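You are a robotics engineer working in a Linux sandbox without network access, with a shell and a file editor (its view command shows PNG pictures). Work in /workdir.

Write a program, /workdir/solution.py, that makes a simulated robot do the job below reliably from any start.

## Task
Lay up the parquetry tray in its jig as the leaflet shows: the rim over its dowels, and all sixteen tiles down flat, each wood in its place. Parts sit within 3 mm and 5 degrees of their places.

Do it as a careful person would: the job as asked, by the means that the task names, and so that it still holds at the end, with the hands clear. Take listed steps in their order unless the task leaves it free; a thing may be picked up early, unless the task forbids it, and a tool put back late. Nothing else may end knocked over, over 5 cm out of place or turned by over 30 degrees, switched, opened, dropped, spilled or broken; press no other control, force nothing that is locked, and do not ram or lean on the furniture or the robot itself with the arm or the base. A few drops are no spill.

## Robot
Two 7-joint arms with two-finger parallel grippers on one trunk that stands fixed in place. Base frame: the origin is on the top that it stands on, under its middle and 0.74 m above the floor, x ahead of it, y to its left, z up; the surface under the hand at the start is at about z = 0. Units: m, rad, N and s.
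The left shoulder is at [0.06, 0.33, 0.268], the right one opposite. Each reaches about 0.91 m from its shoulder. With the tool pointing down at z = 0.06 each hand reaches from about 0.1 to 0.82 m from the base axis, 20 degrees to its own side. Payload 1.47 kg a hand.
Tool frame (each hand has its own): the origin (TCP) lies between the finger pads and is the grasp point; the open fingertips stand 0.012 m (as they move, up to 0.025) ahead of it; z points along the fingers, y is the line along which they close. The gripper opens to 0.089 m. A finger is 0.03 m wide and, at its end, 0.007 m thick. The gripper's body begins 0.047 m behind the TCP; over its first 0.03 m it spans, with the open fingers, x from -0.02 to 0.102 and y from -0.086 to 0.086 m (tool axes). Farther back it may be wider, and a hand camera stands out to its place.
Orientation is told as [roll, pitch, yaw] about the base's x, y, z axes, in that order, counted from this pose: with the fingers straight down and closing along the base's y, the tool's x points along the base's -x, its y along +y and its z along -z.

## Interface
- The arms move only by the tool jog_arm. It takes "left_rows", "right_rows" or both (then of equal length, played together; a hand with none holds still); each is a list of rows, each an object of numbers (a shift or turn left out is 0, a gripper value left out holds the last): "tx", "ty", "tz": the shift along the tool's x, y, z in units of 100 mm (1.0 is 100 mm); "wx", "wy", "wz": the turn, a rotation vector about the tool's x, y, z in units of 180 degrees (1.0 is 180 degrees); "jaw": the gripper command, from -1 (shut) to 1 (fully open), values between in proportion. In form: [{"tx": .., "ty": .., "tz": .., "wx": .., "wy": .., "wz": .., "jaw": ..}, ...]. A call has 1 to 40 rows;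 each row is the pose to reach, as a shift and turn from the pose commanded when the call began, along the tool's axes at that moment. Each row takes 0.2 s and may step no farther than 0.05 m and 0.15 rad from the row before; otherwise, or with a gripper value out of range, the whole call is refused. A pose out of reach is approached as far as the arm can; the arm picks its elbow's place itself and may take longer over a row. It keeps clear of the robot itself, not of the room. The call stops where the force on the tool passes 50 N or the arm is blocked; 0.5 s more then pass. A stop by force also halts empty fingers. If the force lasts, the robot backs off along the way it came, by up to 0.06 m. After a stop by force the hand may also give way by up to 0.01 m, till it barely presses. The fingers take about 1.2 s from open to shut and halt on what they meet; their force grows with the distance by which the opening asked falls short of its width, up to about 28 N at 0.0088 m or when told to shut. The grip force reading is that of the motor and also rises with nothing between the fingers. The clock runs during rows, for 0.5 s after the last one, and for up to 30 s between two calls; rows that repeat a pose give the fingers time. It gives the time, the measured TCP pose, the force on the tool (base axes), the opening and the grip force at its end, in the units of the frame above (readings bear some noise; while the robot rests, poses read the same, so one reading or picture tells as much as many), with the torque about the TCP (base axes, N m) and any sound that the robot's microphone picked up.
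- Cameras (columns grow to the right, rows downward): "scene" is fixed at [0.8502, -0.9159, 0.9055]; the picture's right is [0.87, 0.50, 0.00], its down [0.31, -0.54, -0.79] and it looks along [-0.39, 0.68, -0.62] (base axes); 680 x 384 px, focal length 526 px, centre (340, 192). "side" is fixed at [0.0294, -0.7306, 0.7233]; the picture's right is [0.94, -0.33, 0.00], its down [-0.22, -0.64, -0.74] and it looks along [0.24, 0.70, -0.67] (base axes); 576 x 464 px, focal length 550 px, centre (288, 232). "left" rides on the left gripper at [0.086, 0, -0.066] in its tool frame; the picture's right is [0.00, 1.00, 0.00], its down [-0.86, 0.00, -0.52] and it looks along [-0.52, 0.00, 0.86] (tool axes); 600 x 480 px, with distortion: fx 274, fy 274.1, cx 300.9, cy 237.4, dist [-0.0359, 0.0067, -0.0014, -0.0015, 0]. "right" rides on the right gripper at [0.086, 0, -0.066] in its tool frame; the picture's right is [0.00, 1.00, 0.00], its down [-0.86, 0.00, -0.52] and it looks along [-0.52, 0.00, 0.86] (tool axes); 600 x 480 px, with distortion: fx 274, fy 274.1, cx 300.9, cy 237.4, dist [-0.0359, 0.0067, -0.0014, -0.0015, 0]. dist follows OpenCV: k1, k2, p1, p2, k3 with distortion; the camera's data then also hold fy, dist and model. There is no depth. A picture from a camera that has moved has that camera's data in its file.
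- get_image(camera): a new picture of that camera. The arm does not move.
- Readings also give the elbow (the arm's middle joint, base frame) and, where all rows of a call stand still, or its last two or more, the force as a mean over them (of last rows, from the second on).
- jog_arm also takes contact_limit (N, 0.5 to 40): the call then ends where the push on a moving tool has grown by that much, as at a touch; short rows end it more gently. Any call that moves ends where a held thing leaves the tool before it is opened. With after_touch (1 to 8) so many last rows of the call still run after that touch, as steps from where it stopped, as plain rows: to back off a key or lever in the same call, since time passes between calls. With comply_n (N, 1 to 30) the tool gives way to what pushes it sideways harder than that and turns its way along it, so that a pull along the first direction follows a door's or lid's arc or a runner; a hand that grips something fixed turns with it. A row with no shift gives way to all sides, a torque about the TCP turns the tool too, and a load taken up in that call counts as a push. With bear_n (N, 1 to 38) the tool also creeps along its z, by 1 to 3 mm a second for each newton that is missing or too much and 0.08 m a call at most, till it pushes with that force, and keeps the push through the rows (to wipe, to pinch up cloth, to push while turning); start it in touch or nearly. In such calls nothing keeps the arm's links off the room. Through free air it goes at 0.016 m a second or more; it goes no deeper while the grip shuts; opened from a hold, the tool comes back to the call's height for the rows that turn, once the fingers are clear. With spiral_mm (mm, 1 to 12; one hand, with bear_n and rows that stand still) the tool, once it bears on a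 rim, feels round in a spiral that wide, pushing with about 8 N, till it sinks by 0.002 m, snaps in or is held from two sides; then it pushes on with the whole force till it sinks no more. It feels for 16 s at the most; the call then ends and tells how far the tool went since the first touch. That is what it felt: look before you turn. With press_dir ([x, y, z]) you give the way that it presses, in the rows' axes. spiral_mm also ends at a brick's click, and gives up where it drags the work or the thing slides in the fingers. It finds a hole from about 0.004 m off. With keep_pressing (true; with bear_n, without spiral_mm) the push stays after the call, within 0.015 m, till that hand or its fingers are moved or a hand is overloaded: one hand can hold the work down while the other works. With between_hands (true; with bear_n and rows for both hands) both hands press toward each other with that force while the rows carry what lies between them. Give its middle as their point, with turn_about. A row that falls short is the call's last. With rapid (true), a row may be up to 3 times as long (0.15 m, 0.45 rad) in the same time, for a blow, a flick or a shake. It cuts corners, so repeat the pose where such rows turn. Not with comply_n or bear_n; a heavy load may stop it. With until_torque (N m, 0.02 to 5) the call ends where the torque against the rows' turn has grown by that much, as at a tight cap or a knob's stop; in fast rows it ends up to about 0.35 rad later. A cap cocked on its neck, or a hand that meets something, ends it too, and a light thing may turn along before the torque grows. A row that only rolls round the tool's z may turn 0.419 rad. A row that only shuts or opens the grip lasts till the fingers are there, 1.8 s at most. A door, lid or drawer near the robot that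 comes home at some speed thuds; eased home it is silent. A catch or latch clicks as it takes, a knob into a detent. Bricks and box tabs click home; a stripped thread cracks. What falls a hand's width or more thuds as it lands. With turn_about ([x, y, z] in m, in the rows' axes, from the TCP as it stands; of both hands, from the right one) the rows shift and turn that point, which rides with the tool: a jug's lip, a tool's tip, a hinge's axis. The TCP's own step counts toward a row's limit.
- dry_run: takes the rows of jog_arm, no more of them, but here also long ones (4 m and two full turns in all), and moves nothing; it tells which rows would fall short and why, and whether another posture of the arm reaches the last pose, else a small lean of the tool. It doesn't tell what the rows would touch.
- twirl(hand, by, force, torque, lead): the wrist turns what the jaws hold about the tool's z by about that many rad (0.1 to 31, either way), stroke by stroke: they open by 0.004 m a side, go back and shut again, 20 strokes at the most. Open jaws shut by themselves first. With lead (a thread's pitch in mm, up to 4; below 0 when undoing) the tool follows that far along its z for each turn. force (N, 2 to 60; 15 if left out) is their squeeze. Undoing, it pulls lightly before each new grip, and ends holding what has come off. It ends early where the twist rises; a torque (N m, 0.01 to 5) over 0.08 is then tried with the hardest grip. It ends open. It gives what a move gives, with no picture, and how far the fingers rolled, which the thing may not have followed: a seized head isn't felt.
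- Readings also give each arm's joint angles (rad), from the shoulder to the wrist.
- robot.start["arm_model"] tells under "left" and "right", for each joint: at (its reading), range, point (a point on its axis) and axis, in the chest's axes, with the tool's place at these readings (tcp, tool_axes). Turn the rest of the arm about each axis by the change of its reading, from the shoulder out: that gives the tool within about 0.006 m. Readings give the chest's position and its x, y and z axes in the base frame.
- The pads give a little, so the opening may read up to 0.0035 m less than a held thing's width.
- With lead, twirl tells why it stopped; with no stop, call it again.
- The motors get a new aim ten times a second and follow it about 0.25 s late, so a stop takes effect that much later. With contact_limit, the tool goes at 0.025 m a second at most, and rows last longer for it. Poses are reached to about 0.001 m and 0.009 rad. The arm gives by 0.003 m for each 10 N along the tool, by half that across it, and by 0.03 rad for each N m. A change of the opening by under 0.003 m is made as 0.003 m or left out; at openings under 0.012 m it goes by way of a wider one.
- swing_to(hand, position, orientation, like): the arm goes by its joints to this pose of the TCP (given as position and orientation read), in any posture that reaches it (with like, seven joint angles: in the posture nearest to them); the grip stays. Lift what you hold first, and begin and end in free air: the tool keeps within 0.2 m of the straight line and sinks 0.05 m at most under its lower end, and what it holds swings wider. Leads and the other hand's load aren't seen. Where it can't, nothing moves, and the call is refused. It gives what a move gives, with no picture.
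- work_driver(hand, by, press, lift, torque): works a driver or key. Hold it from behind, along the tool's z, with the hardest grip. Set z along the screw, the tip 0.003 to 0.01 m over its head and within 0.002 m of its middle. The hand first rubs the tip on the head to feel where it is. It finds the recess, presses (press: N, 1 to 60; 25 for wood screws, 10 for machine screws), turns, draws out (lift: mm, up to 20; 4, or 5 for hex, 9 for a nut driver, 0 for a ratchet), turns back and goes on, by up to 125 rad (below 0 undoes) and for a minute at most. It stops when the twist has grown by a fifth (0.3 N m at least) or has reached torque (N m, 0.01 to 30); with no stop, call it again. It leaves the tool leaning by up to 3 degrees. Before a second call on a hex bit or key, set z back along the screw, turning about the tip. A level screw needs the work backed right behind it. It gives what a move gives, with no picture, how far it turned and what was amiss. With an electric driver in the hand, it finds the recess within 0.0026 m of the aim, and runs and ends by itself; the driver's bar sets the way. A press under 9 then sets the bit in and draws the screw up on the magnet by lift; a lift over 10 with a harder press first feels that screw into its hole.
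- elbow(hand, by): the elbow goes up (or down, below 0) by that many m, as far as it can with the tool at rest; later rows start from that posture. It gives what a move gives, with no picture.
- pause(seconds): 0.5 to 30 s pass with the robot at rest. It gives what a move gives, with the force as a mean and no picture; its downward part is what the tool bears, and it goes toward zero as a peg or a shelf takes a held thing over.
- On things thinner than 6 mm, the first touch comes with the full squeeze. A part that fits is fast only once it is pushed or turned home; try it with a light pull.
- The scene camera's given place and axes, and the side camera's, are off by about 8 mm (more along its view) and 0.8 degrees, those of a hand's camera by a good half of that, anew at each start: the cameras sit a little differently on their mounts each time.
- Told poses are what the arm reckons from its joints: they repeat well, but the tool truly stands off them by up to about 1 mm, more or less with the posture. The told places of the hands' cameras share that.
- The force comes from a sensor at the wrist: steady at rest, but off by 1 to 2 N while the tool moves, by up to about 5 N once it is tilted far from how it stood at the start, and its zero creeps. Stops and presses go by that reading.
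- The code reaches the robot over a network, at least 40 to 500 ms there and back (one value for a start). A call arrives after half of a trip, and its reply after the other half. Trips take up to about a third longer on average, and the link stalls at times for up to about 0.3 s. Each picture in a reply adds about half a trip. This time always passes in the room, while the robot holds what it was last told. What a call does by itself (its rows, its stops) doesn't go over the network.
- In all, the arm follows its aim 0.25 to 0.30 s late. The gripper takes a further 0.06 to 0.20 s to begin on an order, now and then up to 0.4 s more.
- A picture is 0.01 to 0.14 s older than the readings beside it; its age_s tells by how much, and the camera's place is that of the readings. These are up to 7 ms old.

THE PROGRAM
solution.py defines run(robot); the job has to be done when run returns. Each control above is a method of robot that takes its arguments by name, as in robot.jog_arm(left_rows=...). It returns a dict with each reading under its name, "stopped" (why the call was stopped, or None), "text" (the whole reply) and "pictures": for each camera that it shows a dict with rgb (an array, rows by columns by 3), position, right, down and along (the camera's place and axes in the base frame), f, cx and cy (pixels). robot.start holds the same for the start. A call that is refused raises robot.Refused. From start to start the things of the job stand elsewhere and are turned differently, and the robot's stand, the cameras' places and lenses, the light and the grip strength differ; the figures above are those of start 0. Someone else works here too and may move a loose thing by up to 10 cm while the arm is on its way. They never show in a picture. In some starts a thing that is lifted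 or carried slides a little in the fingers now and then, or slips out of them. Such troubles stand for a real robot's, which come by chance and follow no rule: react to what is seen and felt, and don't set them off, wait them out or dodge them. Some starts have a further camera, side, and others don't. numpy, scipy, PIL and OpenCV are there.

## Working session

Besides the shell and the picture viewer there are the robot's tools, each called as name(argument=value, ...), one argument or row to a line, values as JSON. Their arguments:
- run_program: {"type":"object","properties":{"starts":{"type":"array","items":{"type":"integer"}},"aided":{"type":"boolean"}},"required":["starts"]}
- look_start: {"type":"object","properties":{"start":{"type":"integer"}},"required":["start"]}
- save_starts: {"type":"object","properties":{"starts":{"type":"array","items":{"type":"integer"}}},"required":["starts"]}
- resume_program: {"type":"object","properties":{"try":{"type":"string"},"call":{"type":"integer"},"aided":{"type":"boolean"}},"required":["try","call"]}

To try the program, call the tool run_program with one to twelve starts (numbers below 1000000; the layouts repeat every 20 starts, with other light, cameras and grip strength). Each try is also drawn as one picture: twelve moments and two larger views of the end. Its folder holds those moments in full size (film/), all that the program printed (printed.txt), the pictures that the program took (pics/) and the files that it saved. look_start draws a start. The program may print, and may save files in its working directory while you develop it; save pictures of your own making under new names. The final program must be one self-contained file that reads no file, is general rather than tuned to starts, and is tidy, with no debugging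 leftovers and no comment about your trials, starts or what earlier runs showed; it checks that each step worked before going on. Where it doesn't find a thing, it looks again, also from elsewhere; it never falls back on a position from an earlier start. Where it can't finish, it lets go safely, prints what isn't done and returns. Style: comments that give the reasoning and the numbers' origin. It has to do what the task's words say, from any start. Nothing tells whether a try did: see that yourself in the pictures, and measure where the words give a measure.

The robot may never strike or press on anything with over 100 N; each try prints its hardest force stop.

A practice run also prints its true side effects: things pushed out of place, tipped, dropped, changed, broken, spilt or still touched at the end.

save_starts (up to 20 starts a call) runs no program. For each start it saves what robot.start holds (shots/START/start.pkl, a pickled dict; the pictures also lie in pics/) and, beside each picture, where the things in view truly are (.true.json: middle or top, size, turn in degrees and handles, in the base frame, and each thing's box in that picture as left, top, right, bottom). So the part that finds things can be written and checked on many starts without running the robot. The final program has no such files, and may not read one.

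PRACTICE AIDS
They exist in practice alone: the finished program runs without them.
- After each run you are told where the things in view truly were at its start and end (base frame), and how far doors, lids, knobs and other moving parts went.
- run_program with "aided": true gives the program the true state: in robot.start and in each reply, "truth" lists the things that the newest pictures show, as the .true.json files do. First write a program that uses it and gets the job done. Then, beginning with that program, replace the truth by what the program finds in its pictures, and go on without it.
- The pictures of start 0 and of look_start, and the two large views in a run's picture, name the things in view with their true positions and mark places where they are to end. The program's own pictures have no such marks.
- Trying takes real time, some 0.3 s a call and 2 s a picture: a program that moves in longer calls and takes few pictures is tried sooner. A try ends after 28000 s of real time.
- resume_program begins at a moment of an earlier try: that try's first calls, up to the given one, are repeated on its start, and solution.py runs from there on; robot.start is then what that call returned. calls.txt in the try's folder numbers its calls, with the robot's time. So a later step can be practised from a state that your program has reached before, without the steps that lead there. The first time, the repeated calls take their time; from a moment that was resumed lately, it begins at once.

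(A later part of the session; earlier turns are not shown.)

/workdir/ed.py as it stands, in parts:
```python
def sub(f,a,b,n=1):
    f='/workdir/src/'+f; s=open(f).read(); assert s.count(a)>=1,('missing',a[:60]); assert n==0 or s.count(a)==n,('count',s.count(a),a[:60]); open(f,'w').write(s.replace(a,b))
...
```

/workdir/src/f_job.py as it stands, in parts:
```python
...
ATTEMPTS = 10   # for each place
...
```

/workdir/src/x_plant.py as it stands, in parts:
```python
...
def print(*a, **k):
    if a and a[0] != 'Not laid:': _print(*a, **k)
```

```bash
cd /workdir && sed -n 1281,1680p solution.py
```

```text
    return [(cost + 3 * abs(lean), tool_over((x, y, tips), heading + flip, lean, WIDTH[kind]))
            for (cost, x, y, heading), flip, lean in itertools.product(spots, (0, np.pi), leans)]


def moving_grips(part):
    """The grips on a part that is only to be moved. The hand may lean for that, and hold it low
    down, which takes it nearer to the arm's own base, or high up, to clear the jig's board."""
    if part.on_its_side:
        side = np.sign(part.pose[2, 1])
        lying = nudge([0, -side * RIM_WIDTH / 2, RIM_HEIGHT / 2, -side * np.pi / 2, 0, 0])
        return [(6 * abs(lean), lying @ tool_over((along, 0, DEEP_TIPS), flip, lean, RIM_HEIGHT))
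                for along, flip, lean in itertools.product((HANDOVER_ALONG, -HANDOVER_ALONG),
                                                           (0, np.pi), LEANS[3:-3:2])]
    ways = [(LEANS, DEEP_TIPS), (LEANS[4:-4], TIPS)]
    if part.kind != 'tile':
        ways.append(((0,), BOARD_TOP + 3.5 * MM))
    return [(cost + rank, grip) for rank, way in enumerate(ways)
            for cost, grip in grips_of(part.kind, *way)]


def pushers(spot, normal):
    """(cost, tool pose) for each way to set the outside of the shut fingers against a face,
    given a spot on its upper edge. Their tips reach 5.5 mm down; higher up they are thicker."""
    along = np.cross(UP, normal)
    spot, heading = spot + FINGER * normal - 5.5 * MM * UP, np.arctan2(along[1], along[0])
    return [(abs(aside) / 0.006 + 8 * abs(lean),
             tool_over(spot + aside * along, heading + flip, lean, 0))
            for aside, flip, lean in itertools.product(MM * np.array([0, 6, -6, 12, -12]),
                                                       (0, np.pi), LEANS[1::3])]


class Planner:
    """Chooses arms, grips and poses. A plan is (cost, arm, part, grip, the part's goal).
    Costs only rank the choices: 1 is a slight drawback, 6 a pose at which the arm has failed."""

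    def __init__(self, scene, arms):
        self.scene, self.arms = scene, arms
        self.favourite = None   # the part last looked at closely, which is not lightly given up
        self.dragged_from = []  # the poses to which a part is not to be slid back

    def entries(self, place, leans):
        """(cost, grip, the part's pose) for each way to lower a part into its place."""
        height, turns = (RELEASE_HEIGHT, (0, np.pi)) if place.kind == 'tile' else (0, (0,))
        walls = [part for part in self.scene.things()
                 if part.kind != 'tile' and part not in self.scene.loose]
        hand, found = hand_points(WIDTH[place.kind] + RELEASE_ROOM), []
        for (cost, grip), turn in itertools.product(grips_of(place.kind, leans), turns):
            poses = [self.scene.jig.pose @ shifted(pose, z=height) @ flat(yaw=turn)
                     for pose in (place.entry, place.release)]
            if all(clearance(apply(pose @ grip, hand), walls) > 1 * MM for pose in poses):
                found.append((cost, grip, poses[0]))
        return found

    def way_in(self, place):
        """(place, entries) for the way in that suits the arms best. For a place near an arm's
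        base, a tile is let go farther out, where the floor is free; else the hand has to lean."""
        ways, options = [(0, place)], []
        for extra in (12 * MM, 24 * MM, 36 * MM) if place.gaps else ():
            way = place.from_afar(extra)
            tile = Part('tile', self.scene.jig.pose @ shifted(way.entry, z=2 * MM))
            if clearance(apply(tile.pose, tile.skin), self.scene.tray()) > 2 * MM:
                ways.append((0.5 + extra / 0.03, way))
        for (penalty, leans), (longer, way) in itertools.product(
                ((0, (0,)), (2, LEANS[abs(LEANS) < 32 * DEG])), ways):
            entries = self.entries(way, leans)
            effort = min((cost + arm.effort(goal @ grip) for cost, grip, goal in entries
                          for arm in self.arms), default=np.inf)
            options.append((effort + penalty + longer, way, entries))
            if options[0][0] < 2.5:
                break
        if not cheapest(options):
            raise Trouble('its place is out of reach')
        return cheapest(options)[1:]

    def opening(self, part, grip):
        """The fingers' opening to go round a part with, and the room then left outside them.
        Near other things, the room is shared between their inner and outer faces."""
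        others, extra = self.scene.things(but=part), APPROACH_ROOM
        for _ in range(2):
            gap = round(width_across(part, grip) + extra, 4)
            fingers = apply(part.pose @ grip, hand_points(gap))
            room = clearance(fingers, others) if fingers[:, 2].min() > 1.5 * MM else 0
            if room > extra / 2:
                break
            extra = max(room + extra / 2, TIGHT_ROOM)
        return gap, room

    def reaching(self, arm, part, grip, limit=6):
        """How awkward it is for an arm to get to a part and hold it that way. The limit rules
        out the poses at which an arm has failed, and those at the very edge of its reach."""
        effort = arm.effort(part.pose @ grip, width_across(part, grip) + APPROACH_ROOM)
        if effort >= limit:
            return np.inf
        return effort + 0.5 * arm.parked + (part is not self.favourite)

    def crowding(self, arm, part, grip, goal=None):
        """How cramped the hand is there; infinite where it has no room."""
        room = self.opening(part, grip)[1]
        return max(6 * MM - room, 0) / (2 * MM) if room > 1 * MM else np.inf

    def direct(self, parts, entries):
        """A plan to lay one of the parts with a single grip. An end is best taken from its own
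        side, which spares it a half turn over the rails."""
        ends = [(cost + arm.effort(goal @ grip), arm, grip, goal)
                for arm in self.arms for cost, grip, goal in entries]
        return cheapest([(cost + self.reaching(arm, part, grip, 3)
                          + 10 * apart(part.pose, goal) * (part.kind == 'end'),
                          arm, part, grip, goal)
                         for cost, arm, grip, goal in ends if cost < np.inf for part in parts],
                        self.crowding)

    def waysides(self, part, entries):
        """(cost, pose) for free spots from which the part could be laid, the best 300."""
        ends = sorted(((cost + arm.effort(goal @ grip), arm, grip)
                       for arm in self.arms for cost, grip, goal in entries),
                      key=lambda end: end[0])[:4]
        spots = [(min(cost + arm.effort(spot @ grip) for cost, arm, grip in ends)
                  + 3 * apart(spot, part.pose), spot) for spot in self.scene.free_spots(part)]
        return sorted(spots, key=lambda spot: spot[0])[:300]

    def wayside_for(self, arm, part, grip, spots):
        """The best of those spots for this grip, as (cost, pose)."""
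        hand, others = hand_points(WIDTH[part.kind] + APPROACH_ROOM), self.scene.things(but=part)

        def effort(spot):
            effort = arm.effort(spot @ grip)
            room = clearance(apply(spot @ grip, hand), others) if effort < np.inf else 0
            return effort if room > 4 * MM else np.inf
        return cheapest(spots, effort) or (np.inf, None)

    def pickups(self, parts):
        """(cost, arm, part, grip) for each way to take up one of the parts and move it."""
        grips = moving_grips(parts[0])
        return [(cost + self.reaching(arm, part, grip), arm, part, grip)
                for arm in self.arms for part in parts for cost, grip in grips]

    def hemmed_in(self, part):
        """Whether two grips on a part have come to nothing since it was last pulled at.
        Something unforeseen is then in the way, and it had better be slid elsewhere."""
        reach = np.linalg.norm(part.corners, axis=1).max()
        failures, pulls = (sum(apart(pose, part.pose) < reach for pose in poses) for poses in
                           (self.arms[0].failed + self.arms[1].failed, self.dragged_from))
        return failures >= 2 * (pulls + 1)

    def detour(self, parts, spots):
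        """A plan to move one of the parts to a free spot."""
        def onward(arm, part, grip):
            crowding = self.crowding(arm, part, grip)
            if crowding == np.inf:
                return crowding
            return crowding + self.wayside_for(arm, part, grip, spots)[0] - spots[0][0]
        plan = cheapest(self.pickups(parts), onward)
        return plan and (*plan, self.wayside_for(*plan[1:], spots)[1])

    def handover(self, rail):
        """A plan to hold a rail that lies on its side up to the other hand, and that hand's grip.
        The rail is rolled by 45 degrees, so that each hand comes from its own side."""
        rolled, options = nudge([0, 0, 0, np.sign(rail.pose[2, 1]) * np.pi / 4, 0, 0]), []
        for (cost, giver, _, give), flip, heading in itertools.product(
                self.pickups([rail]), (0, np.pi), np.arange(0, 360, 20) * DEG):
            taker, meeting = self.arms[giver is self.arms[0]], flat(0.32, 0, 0.14, heading) @ rolled
            take = tool_over((-np.sign(give[0, 3]) * HANDOVER_ALONG, 0, TIPS), flip, 0, RIM_WIDTH)
            outward = -giver.side * (meeting @ give)[1, 2]
            if outward > 0.4:
                effort = giver.effort(meeting @ give) + taker.effort(meeting @ take)
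                options.append((cost + effort - 5 * outward, giver, rail, give, meeting, take))
        return cheapest(options, lambda giver, rail, give, *_: self.crowding(giver, rail, give))

    def stroke(self, part, poses, way):
        """(cost, arm, pose): the best of the (cost, pose) from which the shut fingers can go
        that way, meeting nothing but the part."""
        others = self.scene.things(but=part)

        def hindrance(arm, pose):
            points = np.vstack([apply(shifted(pose, *(share * way)), hand_points(0))
                                for share in (0, 0.5, 1)])
            return 0 if clearance(points, others) > 1 * MM else np.inf
        return cheapest([(cost + max(arm.effort(pose, 0), arm.effort(shifted(pose, *way), 0))
                          + 2 * arm.parked + abs(wrap(yaw_of(pose) - yaw_of(arm.aim))) / 2,
                          arm, pose) for cost, pose in poses for arm in self.arms], hindrance)

    def push(self, tile, way):
        """A stroke that moves a tile that way, starting 3 mm behind it."""
        poses = []
        for normal in tile.prisms[0].normals[:4] @ tile.pose[:3, :3].T:
            facing = -normal @ unit(way)
            if facing > 0.45:
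                # Pushed on the line through its middle, the tile doesn't turn.
                spot = tile.pose[:3, 3] - unit(way) * (TILE_WIDTH / 2 + 3 * MM) / facing
                poses += [(cost + 3 * (1 - facing), pose)
                          for cost, pose in pushers(spot + TILE_HEIGHT * UP, normal)]
        return self.stroke(tile, poses, way + 3 * MM * unit(way))

    def snug(self, part, prism):
        """A stroke against the middle of one of the rim's outer faces, and its way."""
        normal = part.pose[:3, :3] @ prism.normals[0]
        spot = apply(part.pose, np.r_[prism.outline[:2].mean(0), prism.top]) + 4 * MM * normal
        return self.stroke(part, pushers(spot, normal), -2 * MM * normal), -2 * MM * normal

    def touch(self, part, way=np.zeros(3)):
        """A stroke with the shut fingertips on top of a part, as near its middle as may be."""
        prism, middle = part.prisms[0], part.body((0,))[0]
        rises = np.maximum(prism.normals @ part.pose[2, :3], 1e-6)
        spot = apply(part.pose, middle) + UP * min((prism.offsets - prism.normals @ middle) / rises)
        return self.stroke(part, [
            (3 * lean + out / 0.01,
             tool_over(apply(flat(*spot, heading), (out, 0, 0)), heading, lean, 0))
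            for heading, lean in itertools.product(np.arange(0, 360, 15) * DEG, LEANS[LEANS >= 0])
            for out in np.arange(0, WIDTH[part.kind] / 2, 8 * MM)], way)

    def drag(self, parts):
        """(cost, part, way): where to slide a part that no grip gets at, by 50 mm: to where one
        does, or else away from the arms' bases and from other things, and toward the jig."""
        options = []
        for part, (x, y) in itertools.product(parts, circle((0, 0), 0.05)):
            way, others = np.array([x, y, 0]), self.scene.things(but=part)
            low = apply(part.pose, np.vstack([part.skin, part.body((0.5, 0.9))])) + 3 * MM * UP
            high = np.c_[low[:, :2], np.full(len(low), low[:, 2].max() - 5 * MM)]
            cramped = sum(max(8 * MM - clearance(high + share * way, others), 0) / (6 * MM)
                          + (clearance(low + share * way, others) < -2 * MM)
                          for share in (0.3, 0.6, 1))
            end = shifted(part.pose, *way)
            base = min(np.linalg.norm(end[:2, 3] - arm.shoulder) for arm in self.arms)
            returns = sum(apart(end, before) < 0.02 for before in self.dragged_from)
            options.append((cramped + max(0.2 - base, 0) / 0.01 + 4 * returns
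                            + 10 * apart(end, self.scene.jig.pose), part, way))

        def prospect(part, way):
            stroke, start = self.touch(part, way), part.pose
            part.pose = shifted(start, *way)
            pickup = stroke and cheapest(self.pickups([part]), self.crowding)
            part.pose = start
            return stroke[0] + (min(pickup[0] / 2, 4) if pickup else 6) if stroke else np.inf
        return cheapest(options, prospect)


# ------------------------------------------------------------------------------- the job

ATTEMPTS = 10   # for each place
VIEW_Z = {'tile': TRAVEL_Z, 'rail': 0.17, 'end': 0.17}      # from where a whole part is in view
# The camera stands out beside the hand and looks back under it, so twisting the hand takes it
# round a spot: (twist in degrees, step outward, step aside, share of the height).
VIEWS_ROUND = (-100, 0, 0.04, 1), (0, 0.03, 0, 0.72), (100, 0, -0.04, 1)


class Job:
    def __init__(self, robot):
        self.arms = [Arm(robot, 'left'), Arm(robot, 'right')]
        self.scene = Scene()
        self.plan = Planner(self.scene, self.arms)
        self.jig_for = {}       # arm: the jig's pose by that arm's own reckoning
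        self.handled = None     # the part to look for if something goes wrong
        self.surveys = 0

    # ---- moving about

    def travel(self, arm, pose, gap=None):
        """Rise, and go over to a raised pose, clear of the parts and of the leaflet."""
        points = arm.extent()

        def lifted(pose):
            return shifted(pose, z=max(CLEAR_Z - apply(pose, points)[:, 2].min(), 0))
        start = lifted(hover(arm.aim))
        for radius in (None, 0.42, 0.3):
            way = [lifted(step) for step in arm.arc(start, pose, radius)]
            if all(self.scene.clear_of_leaflet(apply(step, points)) for step in way):
                break
        else:
            arm.give_up_at(pose, 'the leaflet is in the way')
        rise = arm.rise(start[2, 3])
        if gap is not None:
            arm.follow(rise)
            rise = []
        arm.follow(rise + way, gap)
        arm.raise_elbow()

    def park(self, arm):
        if not arm.parked:
            self.travel(arm, arm.home())
            if abs(arm.joints[2]) > 0.25:
                arm.swing_home()
            arm.parked = True

    def go(self, arm, pose, gap=None):
        """Travel, once the other arm is out of the way."""
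        for other in self.arms:
            if other is not arm:
                self.park(other)
        if arm in self.jig_for:
            self.scene.jig.pose = self.jig_for[arm]
        self.travel(arm, pose, gap)

    # ---- looking

    def look_round(self, arm, centre, height):
        """Pictures of a spot from its two sides and from beyond it, as reach allows."""
        bearing, radius = arm.polar(frame(centre[:3, 3], DOWN))[:2]
        views = []
        for twist, out, aside, share in VIEWS_ROUND:
            options = []
            for farther, beside in itertools.product(np.arange(-8, 9) * 0.03,
                                                     np.arange(-3, 4) * 0.04):
                reach = max(radius + out + farther, 0.15)
                pose = arm.at(bearing + (aside + beside) / reach, reach, height * share,
                              twist=twist * DEG)
                if self.scene.clear_of_leaflet(apply(shifted(pose, z=-0.02), arm.extent())):
                    options.append((np.hypot(farther, beside) / 0.025 + arm.effort(pose), pose))
            for _, pose in filter(None, [cheapest(options)]):
                self.go(arm, pose, FULL_GAP)
                views.append(arm.look())
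        if not views:
            raise Trouble('there is nowhere to look from')
        return views

    def nearer_arm(self, pose):
        return min(self.arms, key=lambda arm: 0.05 * arm.parked
                   + abs(np.linalg.norm(pose[:2, 3] - arm.shoulder) - 0.35))

    def survey(self):
        """Find everything from three high viewpoints for each arm (other ones each time that
        this is tried), and calibrate the hand cameras on the jig."""
        scene, shift = self.scene, (0, 10, -10)[self.surveys % 3]
        self.surveys += 1
        for arm in self.arms:
            arm.follow(arm.rise(0.35))
        for arm in self.arms:
            arm.swing_home()
        views = {arm: [] for arm in self.arms}
        for arm in self.arms:
            for bearing in np.array([65, 10, -45]) + shift:
                self.go(arm, arm.at(arm.side * bearing * DEG, 0.3, 0.37, lean=-20 * DEG), FULL_GAP)
                views[arm].append(arm.look())
            arm.table = table_colour(views[arm])
        every = sum(views.values(), [])
        plan = merged_plan(every, BOARD_TOP)
        scene.find_jig(plan)
        scene.find_leaflet(plan, 12 * MM)
        for arm in self.arms[::-1]:
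            near = self.look_round(arm, scene.jig.pose, 0.17)
            quality = calibrate(arm, scene.jig, near + views[arm])
            if quality < 0.9 - 0.05 * self.surveys:
                raise Trouble(f'the {arm.name} camera could not be calibrated')
            self.jig_for[arm] = scene.jig.pose
        scene.find_leaflet(merged_plan(every, BOARD_TOP), 2 * MM)
        for view in every:
            scene.note(view)

    def hunt(self, lost):
        """Look for a part round where it was last known to be, then all over the table."""
        scene = self.scene
        homes = [scene.jig.pose @ pose for place in PLACES[len(scene.laid):][:1]
                 for pose in (place.pose, place.entry)]
        scene.forget(lost)
        table = [scene.jig.pose @ flat(0, y) for y in (0, 0.28, -0.28, 0.52, -0.52)]
        for centre in [lost.pose] + table:
            views = self.look_round(self.nearer_arm(centre), centre, 0.22)
            scene.track(views, centre)
            part = StraySearch(lost, views, scene.things()).find(centre, homes, scene.misses)
            if part:
                # With nothing to lean on it lies flat, though pictures may make it tilt a little.
                alone = clearance(apply(part.pose, part.skin), scene.things()) > 5 * MM
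                if not part.astray or (alone and part.tilt < 15 * DEG and part.pose[2, 3] < 5 * MM):
                    part.pose = flat(*part.pose[:2, 3], yaw=yaw_of(part.pose))
                scene.loose.append(part)
            for view in views:
                scene.note(view)
            if part or not scene.short_of(lost):
                return

    def inspect(self, arm, pose):
        """A picture from over a tile, which then lies just ahead of the fingers."""
        options = []
        for turn, lean, height in itertools.product(np.arange(-180, 180, 30) * DEG, LEANS[1::3],
                                                    (TRAVEL_Z, TRAVEL_Z + 0.03)):
            spot = (flat(*pose[:3, 3], yaw_of(arm.aim) + turn) @ nudge([0, 0, 0, 0, lean, 0])
                    @ frame((-0.045, 0, height - pose[2, 3]), DOWN))
            lowest = apply(spot, arm.extent())[:, 2].min()
            if lowest > CLEAR_Z and self.scene.clear_of_leaflet(apply(spot, arm.extent())):
                options.append((abs(turn) + 4 * abs(lean) + height / 0.03, spot))
        self.go(arm, (cheapest(options, arm.effort) or (0, hover(arm.aim)))[1])
        return arm.look()

    # ---- taking up and putting down

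    def pick(self, arm, part, grip):
        """Look at the part from close by, and grip it if it lies where it was expected."""
        self.handled = self.plan.favourite = part
        expected, wood = part.pose @ grip, part.wood
        self.go(arm, hover(expected, VIEW_Z[part.kind] + part.pose[2, 3]),
                self.plan.opening(part, grip)[0])
        view = arm.look()
        if part.astray:
            seen = fit(part, [view], self.scene.things(), np.divide(FALLEN, 15), (3, 2, 2)) > 0.45
        else:
            part.range = np.inf
            self.scene.note(view)
            # A leaning hand's camera sees it too slantwise for the plan, but its edges show.
            seen = part.range < np.inf or (
                fit(part, [view], self.scene.things()) > 0.72
                and (part.kind != 'tile' or wood in view.woods_of(part, self.scene.things())))
```

```bash
cd /workdir && sed -n 1681,2061p solution.py
```

```text
        target = part.pose @ grip
        if not seen:
            self.scene.misses.append(part.pose)
            arm.give_up_at(expected, 'it no longer lies where it was seen')
        if (unlike(expected, target) > 6 * MM or part.wood != wood
                or self.plan.crowding(arm, part, grip) == np.inf):
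            return False
        # The fingers come down along the faces that they are to hold, however those slant.
        back = unit(UP - target[2, 1] * target[:3, 1])
        above = shifted(target, *((HEIGHT[part.kind] + 4 * MM) / back[2] * back))
        arm.follow(arm.line(above))
        arm.reach_in(target)
        if not arm.take(part, grip, part.pose):
            self.scene.misses.append(part.pose)
            raise Trouble('the fingers did not close on it')
        self.scene.forget(part)
        if not self.draw_out(arm) and part.astray:
            arm.follow(arm.line(above))
        # An end is held 50 mm off its balance. Should it swing down as it is lifted, its other
        # leg would sweep the table; so it is looked at before it is taken anywhere.
        if part.kind == 'end' and not self.carry(arm, part.pose)[1]:
            raise Trouble('it hangs askew in the fingers')
        return True

    def draw_out(self, arm):
        """Pull what is held from under a handle, if it lies so, and tell whether it did. Lifted
        as it lies, it would take the whole tray along, since that stands loose in the jig."""
        way = self.scene.way_from_under(arm.held.part)
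        if way is None:
            return False
        if arm.feel(shifted(arm.aim, *way), 2 * TOUCH):
            arm.let_go(arm.held.opening)
            raise Trouble('it is wedged under a handle')
        arm.held = arm.held._replace(spot=arm.held.part.pose)
        return True

    def carry(self, arm, goal):
        """Bring the held part over its goal, and see there how it sits in the fingers.
        Returns the picture, and whether the part is to be made out in it."""
        part, grip = arm.held[:2]
        self.go(arm, hover(goal @ grip))
        view, gripped, windows = arm.look(), part.pose, (8, 6, 4, 3, 2, 2)

        def slid():
            return np.linalg.norm(apply(part.pose - gripped, part.corners), axis=1).max() > 2.3 * MM
        # Between the pads a part can only slide in their plane. From so near, light and shade
        # on its chamfers feign slides of up to 2 mm, so only larger ones are believed.
        quality = fit(part, [view], (), (2 * MM, 0.3 * MM, 1 * MM, 0.01, 0.05, 5e-3), windows,
                      arm.pose, 0.7 * part.prisms[0].rounding)
        if slid() or quality < 0.7:
            quality = fit(part, [view], (), (3 * MM, 0.3 * MM, 3 * MM, 0.01, 0.1, 5e-3),
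                          (11,) + windows, arm.pose)
        # Walnut hardly shows against the fingers; less is asked to bear out that nothing moved.
        made_out = quality > (0.6 if slid() else 0.45)
        if not (made_out and slid()):
            part.pose = gripped
            if part.kind != 'tile':     # it was seen from farther off before it was gripped
                fit(part, [view], (), (2 * MM, 0.3 * MM, 0.1 * MM, 1e-3, 1e-3, 5e-3), windows,
                    arm.pose)
        arm.held = arm.held._replace(grip=inverse(part.pose) @ arm.pose)
        return view, made_out

    def put_down(self, arm, spot):
        self.carry(arm, spot)
        part, grip, _, _, opening = arm.held
        arm.follow(arm.line(shifted(spot @ grip, z=RIM_HEIGHT + 4 * MM)))
        arm.feel(shifted(spot @ grip, z=-1.5 * MM))
        arm.let_go(opening)
        part.pose, part.range = spot, np.inf
        self.scene.loose.append(part)
        arm.follow(arm.rise())

    def hand_over(self, giver, meeting, grip, spots):
        """Pass a rail that lay on its side to the other hand, which stands it up on the table."""
        taker, rail = self.arms[giver is self.arms[0]], giver.held.part
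        _, spot = self.plan.wayside_for(taker, rail, grip, spots)
        if not self.carry(giver, meeting)[1] or spot is None:
            raise Trouble('the rail cannot be passed on')
        target, back = rail.pose @ grip, frame((0, 0, -0.05))
        self.travel(taker, target @ back @ back, RIM_WIDTH + 2 * APPROACH_ROOM)
        taker.follow(taker.line(target @ frame((0, 0, -0.03))))
        taker.reach_in(target)
        if not taker.take(rail, grip, spot):
            raise Trouble('the other hand did not get hold of it')
        giver.let_go(RIM_HEIGHT + 2 * APPROACH_ROOM)
        giver.follow(giver.line(giver.aim @ back @ back))
        self.put_down(taker, spot)

    def touch(self, part, way=np.zeros(3), limit=TOUCH):
        """Set the shut fingertips on a part; return the arm, and how high the part stood."""
        stroke = self.plan.touch(part, way)
        if stroke is None:
            raise Trouble('the fingers cannot get at it')
        _, arm, pose = stroke
        self.go(arm, hover(pose), 0)
        if arm.gap > 3 * MM:
            arm.set_gap(0)
        arm.follow(arm.line(shifted(pose, z=12 * MM)))
        if not arm.feel(shifted(pose, z=-8 * MM), limit, 4 * MM):
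            self.scene.misses.append(part.pose)
            raise Trouble('there is nothing under the fingers')
        return arm, (arm.pose - pose)[2, 3]

    def drag(self, part, way):
        """Slide a part that no grip gets at, with the fingertips; they hold if they go slowly."""
        self.handled = part
        self.plan.dragged_from.append(part.pose)
        arm, _ = self.touch(part, way)
        arm.jog([arm.aim] * 3 + arm.line(shifted(arm.aim, *way), 1.5 * MM), bear_n=5)
        self.hunt(part)
        if any(apart(other.pose, part.pose) < 10 * MM for other in self.scene.like(part)):
            self.handled = None
            raise Trouble('it does not slide')

    def bring_within_reach(self, parts, entries):
        """Move one of the parts to where it lies flat and free, and can be laid from."""
        spots, fallen = self.plan.waysides(parts[0], entries), parts[0].on_its_side
        plan = spots and (self.plan.handover(parts[0]) if fallen
                          else self.plan.detour(parts, spots))
        if not plan or self.plan.hemmed_in(plan[2]):
            pull = self.plan.drag([plan[2]] if plan else parts)
            if pull:
                return self.drag(*pull[1:])
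        if not plan:
            raise Trouble('no part for it can be reached')
        _, arm, part, grip, goal = plan[:5]
        if self.pick(arm, part, grip):
            if fallen:
                self.hand_over(arm, goal, plan[5], spots)
            else:
                self.put_down(arm, goal)

    def fetch(self, place, entries):
        """Take up a part for the place; return the arm and the part's goal. A part that has
        fallen is dealt with first, as it may be in the way. If it slides home, return None."""
        for _ in range(8):
            parts = self.scene.like(place)
            strays = [part for part in parts if part.astray]
            if not parts:
                self.handled = Part(place.kind, self.scene.jig.pose, place.wood)
                raise Trouble('no part for it is to be seen')
            plan = None if strays else self.plan.direct(parts, entries)
            if plan is None:
                self.bring_within_reach(strays[:1] or parts, entries)
                if self.fallen_home(place):
                    return None
            elif self.pick(*plan[1:4]):
                return plan[1], plan[4]
        raise Trouble('no part for it could be taken up')

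    # ---- laying

    def lower(self, arm, target, slack, beyond=0.0):
        """Lower what is held to within `slack` of the target. Where it lands on an edge
        instead, feel round for the way in."""
        arm.feel(shifted(target, z=-beyond), 6)
        before = np.inf
        while (height := arm.pose[2, 3] - target[2, 3]) > slack:
            if height > before - 1 * MM:
                raise Trouble('it does not go down')
            arm.jog([arm.aim] * 3, bear_n=6, spiral_mm=3)
            before = height

    def seat_rim(self, arm, place, view):
        """Lower a rail or an end over its dowels. A fresh fit of the jig takes the error of the
        arm's posture out; an end meets the rails' mitres first, so it keeps a little outside."""
        part, grip = arm.held[:2]
        jig = Part('jig', self.scene.jig.pose)
        fit(jig, [view], self.scene.tray() + [part], (1 * MM, 1 * MM, FIXED, FIXED, FIXED, 3e-3),
            (4, 3, 2, 2))
        seated = jig.pose @ place.pose @ flat(0.3 * MM * (place.kind == 'end')) @ grip
        arm.follow(arm.line(shifted(seated, z=RIM_HEIGHT + 4 * MM)))
        self.lower(arm, seated, 2.5 * MM, 2 * MM)
        arm.let_go(RIM_WIDTH + APPROACH_ROOM)
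        arm.follow(arm.rise(0.12))
        part.pose = self.scene.jig.pose @ place.pose
        quality = fit(part, [arm.look()], self.scene.tray(), windows=(3, 2, 2))
        if quality < 0.5 or unlike(part.pose, self.scene.jig.pose @ place.pose) > 4 * MM:
            raise Trouble('it does not sit over its dowels')

    def close_gap(self, arm, gap, way):
        """Move the held tile up to a wall. The play of the rim and of the tiles laid so far
        adds up to 2 mm, and the arm gives by 1 mm before it feels the wall."""
        way = self.scene.jig.pose[:3, :3] @ way
        arm.feel(shifted(arm.aim, *((gap + 3.5 * MM) * way)), 3, 2 * MM)
        if not arm.touched:
            arm.follow([shifted(arm.aim, *(-1 * MM * way))])
        return way

    def insert(self, arm, place, goal):
        """Sink the held tile between its neighbours, close the gaps and let it go."""
        entry = self.scene.jig.pose @ shifted(place.entry, z=RELEASE_HEIGHT)
        entry = frame(entry[:3, 3], goal[:3, :3]) @ arm.held.grip
        arm.follow(arm.line(shifted(entry, z=RIM_HEIGHT - RELEASE_HEIGHT + 4 * MM)))
        for how, gap, way in place.gaps:
            if how == 'guide':
                arm.reach_in(shifted(entry, z=TILE_HEIGHT - RELEASE_HEIGHT + 4 * MM))
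                way = self.close_gap(arm, gap, way)
                arm.follow([shifted(arm.aim, *(-0.7 * MM * way))])
                entry = shifted(arm.aim, z=entry[2, 3] - arm.aim[2, 3])
        self.lower(arm, entry, 2.5 * MM)
        if arm.pose[2, 3] < entry[2, 3] - 1.5 * MM:
            arm.follow([shifted(arm.aim, z=1.5 * MM)])
        for how, gap, way in place.gaps:
            if how in ('open', 'slot'):
                self.close_gap(arm, gap, way)
        for how, gap, way in place.gaps:
            if how == 'guide' and place.release is place.pose:
                self.close_gap(arm, 0, way)
        arm.let_go(TILE_WIDTH + RELEASE_ROOM)

    def push(self, arm, start, way):
        """Push a part along the floor with the outside of the shut fingers, till it stops."""
        above = shifted(start, z=22 * MM)
        if apart(arm.aim, above) < 0.05 and unlike(frame(axes=arm.aim[:3, :3]),
                                                   frame(axes=above[:3, :3])) < 4 * MM:
            arm.follow(arm.rise(above[2, 3]))
            arm.follow(arm.line(above), 0)
        else:
            self.go(arm, hover(above), 0)
        if arm.gap > 3 * MM:
            arm.set_gap(0)
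        arm.follow(arm.line(shifted(start, z=9 * MM)))
        arm.reach_in(start)
        arm.feel(shifted(start, *(way + 9 * MM * unit(way))), TOUCH, 3 * MM)
        arm.follow([shifted(arm.aim, *(-3 * MM * unit(way)))])

    def settle(self, arm, place, pose):
        """Push a tile home from that pose in the jig's frame, and make sure that it lies there."""
        scene, tile = self.scene, self.handled
        for look in range(4):
            tile.pose = scene.jig.pose @ pose
            way = scene.jig.pose[:3, :3] @ place.way_home(pose)
            stroke = way.any() and self.plan.push(tile, way)
            if stroke:
                arm = stroke[1]
                self.push(arm, stroke[2], way)
            elif look:
                break
            view = self.inspect(arm, scene.jig.pose @ place.pose)
            tile.pose = scene.jig.pose @ place.pose
            # The last tile has no room to lie beside its place, and its dark edges hardly show.
            quality = fit_in_tray(tile, [view], scene.tray(), 3) if place.gaps else 1
            pose = inverse(scene.jig.pose) @ tile.pose
            if quality < 0.5 or place.wood not in view.woods_of(tile, scene.tray()):
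                raise Trouble('the tile is not to be seen in its place')
        shift, turn = place.misfit(pose)
        if shift > 4.5 * MM or turn > 4.5 * DEG:
            raise Trouble('the tile does not go home')

    def fallen_home(self, place):
        """A tile that has fallen into the tray, no farther off than on its way in.
        Among other tiles, pictures tell its height and tilt only roughly."""
        for tile in self.scene.like(place) if place.kind == 'tile' else ():
            pose = inverse(self.scene.jig.pose) @ tile.pose
            shift, turn = place.misfit(pose)
            if (abs(pose[2, 3] - FLOOR) < 8 * MM and tile.tilt < 10 * DEG and turn < 15 * DEG
                    and shift < apart(place.entry, place.pose) + 8 * MM):
                return tile
        return None

    def lay(self, place, attempt):
        way, entries = self.plan.way_in(place)
        # A tile that has fallen home is finished off there; if that fails, it is taken out again.
        fetched = None if attempt % 2 and self.fallen_home(way) else self.fetch(way, entries)
        if not fetched:
            self.handled = self.fallen_home(way)
            self.scene.forget(self.handled)
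            arm = self.nearer_arm(self.handled.pose)
            pose = inverse(self.scene.jig.pose) @ self.handled.pose
            pose = flat(*pose[:2, 3], FLOOR, yaw_of(pose))
        else:
            arm, goal = fetched
            view, well_held = self.carry(arm, goal)
            if not well_held:
                raise Trouble('it does not sit in the fingers as it should')
            if place.kind == 'tile':
                self.insert(arm, way, goal)
            else:
                self.seat_rim(arm, place, view)
            pose = way.release
        if place.kind == 'tile':
            self.settle(arm, way, pose)
            # A tile that has others all round may stick on its way down; it is pressed and felt.
            if (place.enclosed or not fetched) and self.touch(self.handled, limit=10)[1] > 1.5 * MM:
                raise Trouble('the tile does not lie flat')
        self.scene.laid.append(place)
        self.handled = None

    def snug_rim(self):
        """Pressing the tiles home has spread the rim by the play on its dowels, and tiles in
        sharp corners lie up to 3 mm off. Easing each side in again closes the joints."""
        for part in self.scene.tray()[:len(RIM_PLACES)]:
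            for prism in part.prisms:
                stroke, way = self.plan.snug(part, prism)
                if stroke:
                    self.push(*stroke[1:], way)

    def in_place(self, place, views):
        """Whether the pictures show a part of the right wood within 3 mm and 5 degrees of it."""
        tray = self.scene.tray()
        part = tray[self.scene.laid.index(place)]
        # The last tile lies where the others leave it room, so only its wood is checked.
        quality = 1 if place is PLACES[-1] else fit_in_tray(part, views, tray)
        shift, turn = place.misfit(inverse(self.scene.jig.pose) @ part.pose)
        woods = [wood for view in views for wood in view.woods_of(part, tray)]
        return (quality > 0.4 and shift < 3 * MM and turn < 5 * DEG
                and (part.kind != 'tile' or part.wood in woods))

    def review(self):
        """Look at the finished tray from three sides; return the places that are amiss.
        Pictures measure only to about 1 mm, so in doubt the other hand looks as well."""
        amiss, nearer = self.scene.laid, self.nearer_arm(self.scene.jig.pose)
        for arm in sorted(self.arms, key=lambda arm: arm is not nearer):
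            if amiss:
                views = self.look_round(arm, self.scene.jig.pose, 0.17)
                amiss = [place for place in amiss if not self.in_place(place, views)]
        return amiss

    # ---- carrying on after trouble

    def withdraw(self):
        """Put back whatever is held, and take both arms home."""
        for arm in self.arms:
            if arm.held and any(other.held for other in self.arms if other is not arm):
                arm.let_go(FULL_GAP / 2)
        for arm in sorted(self.arms, key=lambda arm: bool(arm.held)):
            if arm.held:
                self.put_down(arm, arm.held.spot)
            try:
                self.park(arm)
            except Trouble:
                # Above the leaflet's ridge, the arm may find its own way by its joints.
                arm.jog(arm.rise(0.35) or [arm.aim])
                arm.swing_home()

    def persist(self, step):
        """Try a step, given the attempt's number, till it works."""
        for attempt in range(ATTEMPTS):
            try:
                if attempt:
                    self.withdraw()
                    if self.handled:
                        self.hunt(self.handled)
                        self.handled = None
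                return step(attempt)
            except Trouble as trouble:
                if attempt == ATTEMPTS - 1:
                    raise

    def let_go_safely(self):
        """Withdraw; if a part cannot be put back, set it down on whatever is below."""
        try:
            self.withdraw()
        except Trouble:
            for arm in self.arms:
                if arm.held:
                    arm.feel(shifted(arm.aim, z=-arm.held.part.pose[2, 3]))
                    arm.let_go(arm.held.opening)
                    arm.follow(arm.rise())


def run(robot):
    job, amiss = Job(robot), []
    try:
        job.persist(lambda attempt: job.survey())
        for place in PLACES:
            job.persist(functools.partial(job.lay, place))
        job.persist(lambda attempt: job.snug_rim())
        amiss = job.persist(lambda attempt: job.review())
    except Trouble as trouble:
        print('Stopped:', trouble)
    try:
        job.let_go_safely()
    except Trouble as trouble:
        print('The hands could not be cleared:', trouble)
    for place in PLACES:
        if place not in job.scene.laid:
            print('Not laid:', place)
    for place in amiss:
        print('Laid, but not seen within 3 mm and 5 degrees of its place:', place)
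```

```bash
cd /workdir && cat final.py; grep -n -A4 "except Trouble as trouble" src/f_job.py
```

```text
import re,ast,glob,collections
parts=[open(f).read() for f in sorted(glob.glob('src/[a-f]_*.py'))]
s='\n\n\n'.join(p.strip('\n') for p in parts)+'\n'
s='\n'.join(l for l in s.split('\n') if not re.match(r'\s*(if .*: )?log\(',l))
s=s.replace("        self.force = np.array(reply[self.name + '_ft_force'])\n",'')
s=s.replace('PLACES[len(job.scene.laid):]:','PLACES:')
open('solution.py','w').write(s)
t=ast.parse(s)
assert not re.search(r'(?<![\w.])log[(.]',s)
names=collections.Counter()
for n in ast.walk(t):
    if isinstance(n,ast.Name) and isinstance(n.ctx,ast.Load): names[n.id]+=1
    if isinstance(n,ast.Attribute) and isinstance(n.ctx,ast.Load): names[n.attr]+=1
for n in ast.walk(t):
    if isinstance(n,(ast.FunctionDef,ast.ClassDef)) and not names[n.name] and n.name not in('run','__init__','__str__'): print('unused def',n.name)
    if isinstance(n,ast.Attribute) and isinstance(n.ctx,ast.Store) and not names[n.attr]: print('unused attr',n.attr)
    if isinstance(n,ast.Name) and isinstance(n.ctx,ast.Store) and not names[n.id] and n.id!='_': print('unused name',n.id)
    if isinstance(n,ast.FunctionDef):
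        loads={m.id for m in ast.walk(n) if isinstance(m,ast.Name) and isinstance(m.ctx,ast.Load)}
        for m in ast.walk(n):
            if isinstance(m,ast.Name) and isinstance(m.ctx,ast.Store) and m.id not in loads and m.id!='_': print('unused local',n.name,m.id)
        for a in n.args.args:
            if a.arg not in loads and a.arg!='self': print('unused arg',n.name,a.arg)
for i,l in enumerate(s.split('\n'),1):
    if len(l)>100 or l!=l.rstrip(): print('line',i,l)
print(len(s.split('\n')),'lines')
531:            except Trouble as trouble:
532-                log('TROUBLE', trouble)
533-                if attempt == ATTEMPTS - 1:
534-                    raise
535-
--
556:    except Trouble as trouble:
557-        print('Stopped:', trouble)
558-    try:
559-        job.let_go_safely()
560:    except Trouble as trouble:
561-        print('The hands could not be cleared:', trouble)
562-    for place in PLACES:
563-        if place not in job.scene.laid:
564-            print('Not laid:', place)
```

```bash
cd /workdir && python3 - <<'E'
from ed import sub
sub('src/f_job.py',"""                log('TROUBLE', trouble)
                if attempt == ATTEMPTS - 1:
                    raise
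""","""                log('TROUBLE', trouble)
                if attempt == ATTEMPTS - 1:
                    raise
                print('Trying again:', trouble)
""")
E
python3 final.py && cp solution.py final_2.py && grep -n -B3 -A3 "Trying again" solution.py
```

```text
unused arg crowding arm
unused arg crowding goal
unused arg hindrance arm
2062 lines
Traceback (most recent call last):
  File "<stdin>", line 2, in <module>
  File "/workdir/ed.py", line 2, in sub
    f='/workdir/src/'+f; s=open(f).read(); assert s.count(a)>=1,('missing',a[:60]); assert n==0 or s.count(a)==n,('count',s.count(a),a[:60]); open(f,'w').write(s.replace(a,b))
                           ~~~~^^^
FileNotFoundError: [Errno 2] No such file or directory: '/workdir/src/src/f_job.py'
```

```bash
cd /workdir && python3 - <<'E'
from ed import sub
sub('f_job.py',"""                log('TROUBLE', trouble)
                if attempt == ATTEMPTS - 1:
                    raise
""","""                log('TROUBLE', trouble)
                if attempt == ATTEMPTS - 1:
                    raise
                print('Trying again:', trouble)
""")
E
python3 final.py && cp solution.py final_2.py && grep -n -B4 -A3 "Trying again" solution.py
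```

```text
unused arg crowding arm
unused arg crowding goal
unused arg hindrance arm
2063 lines
2026-                return step(attempt)
2027-            except Trouble as trouble:
2028-                if attempt == ATTEMPTS - 1:
2029-                    raise
2030:                print('Trying again:', trouble)
2031-
2032-    def let_go_safely(self):
2033-        """Withdraw; if a part cannot be put back, set it down on whatever is below."""
```

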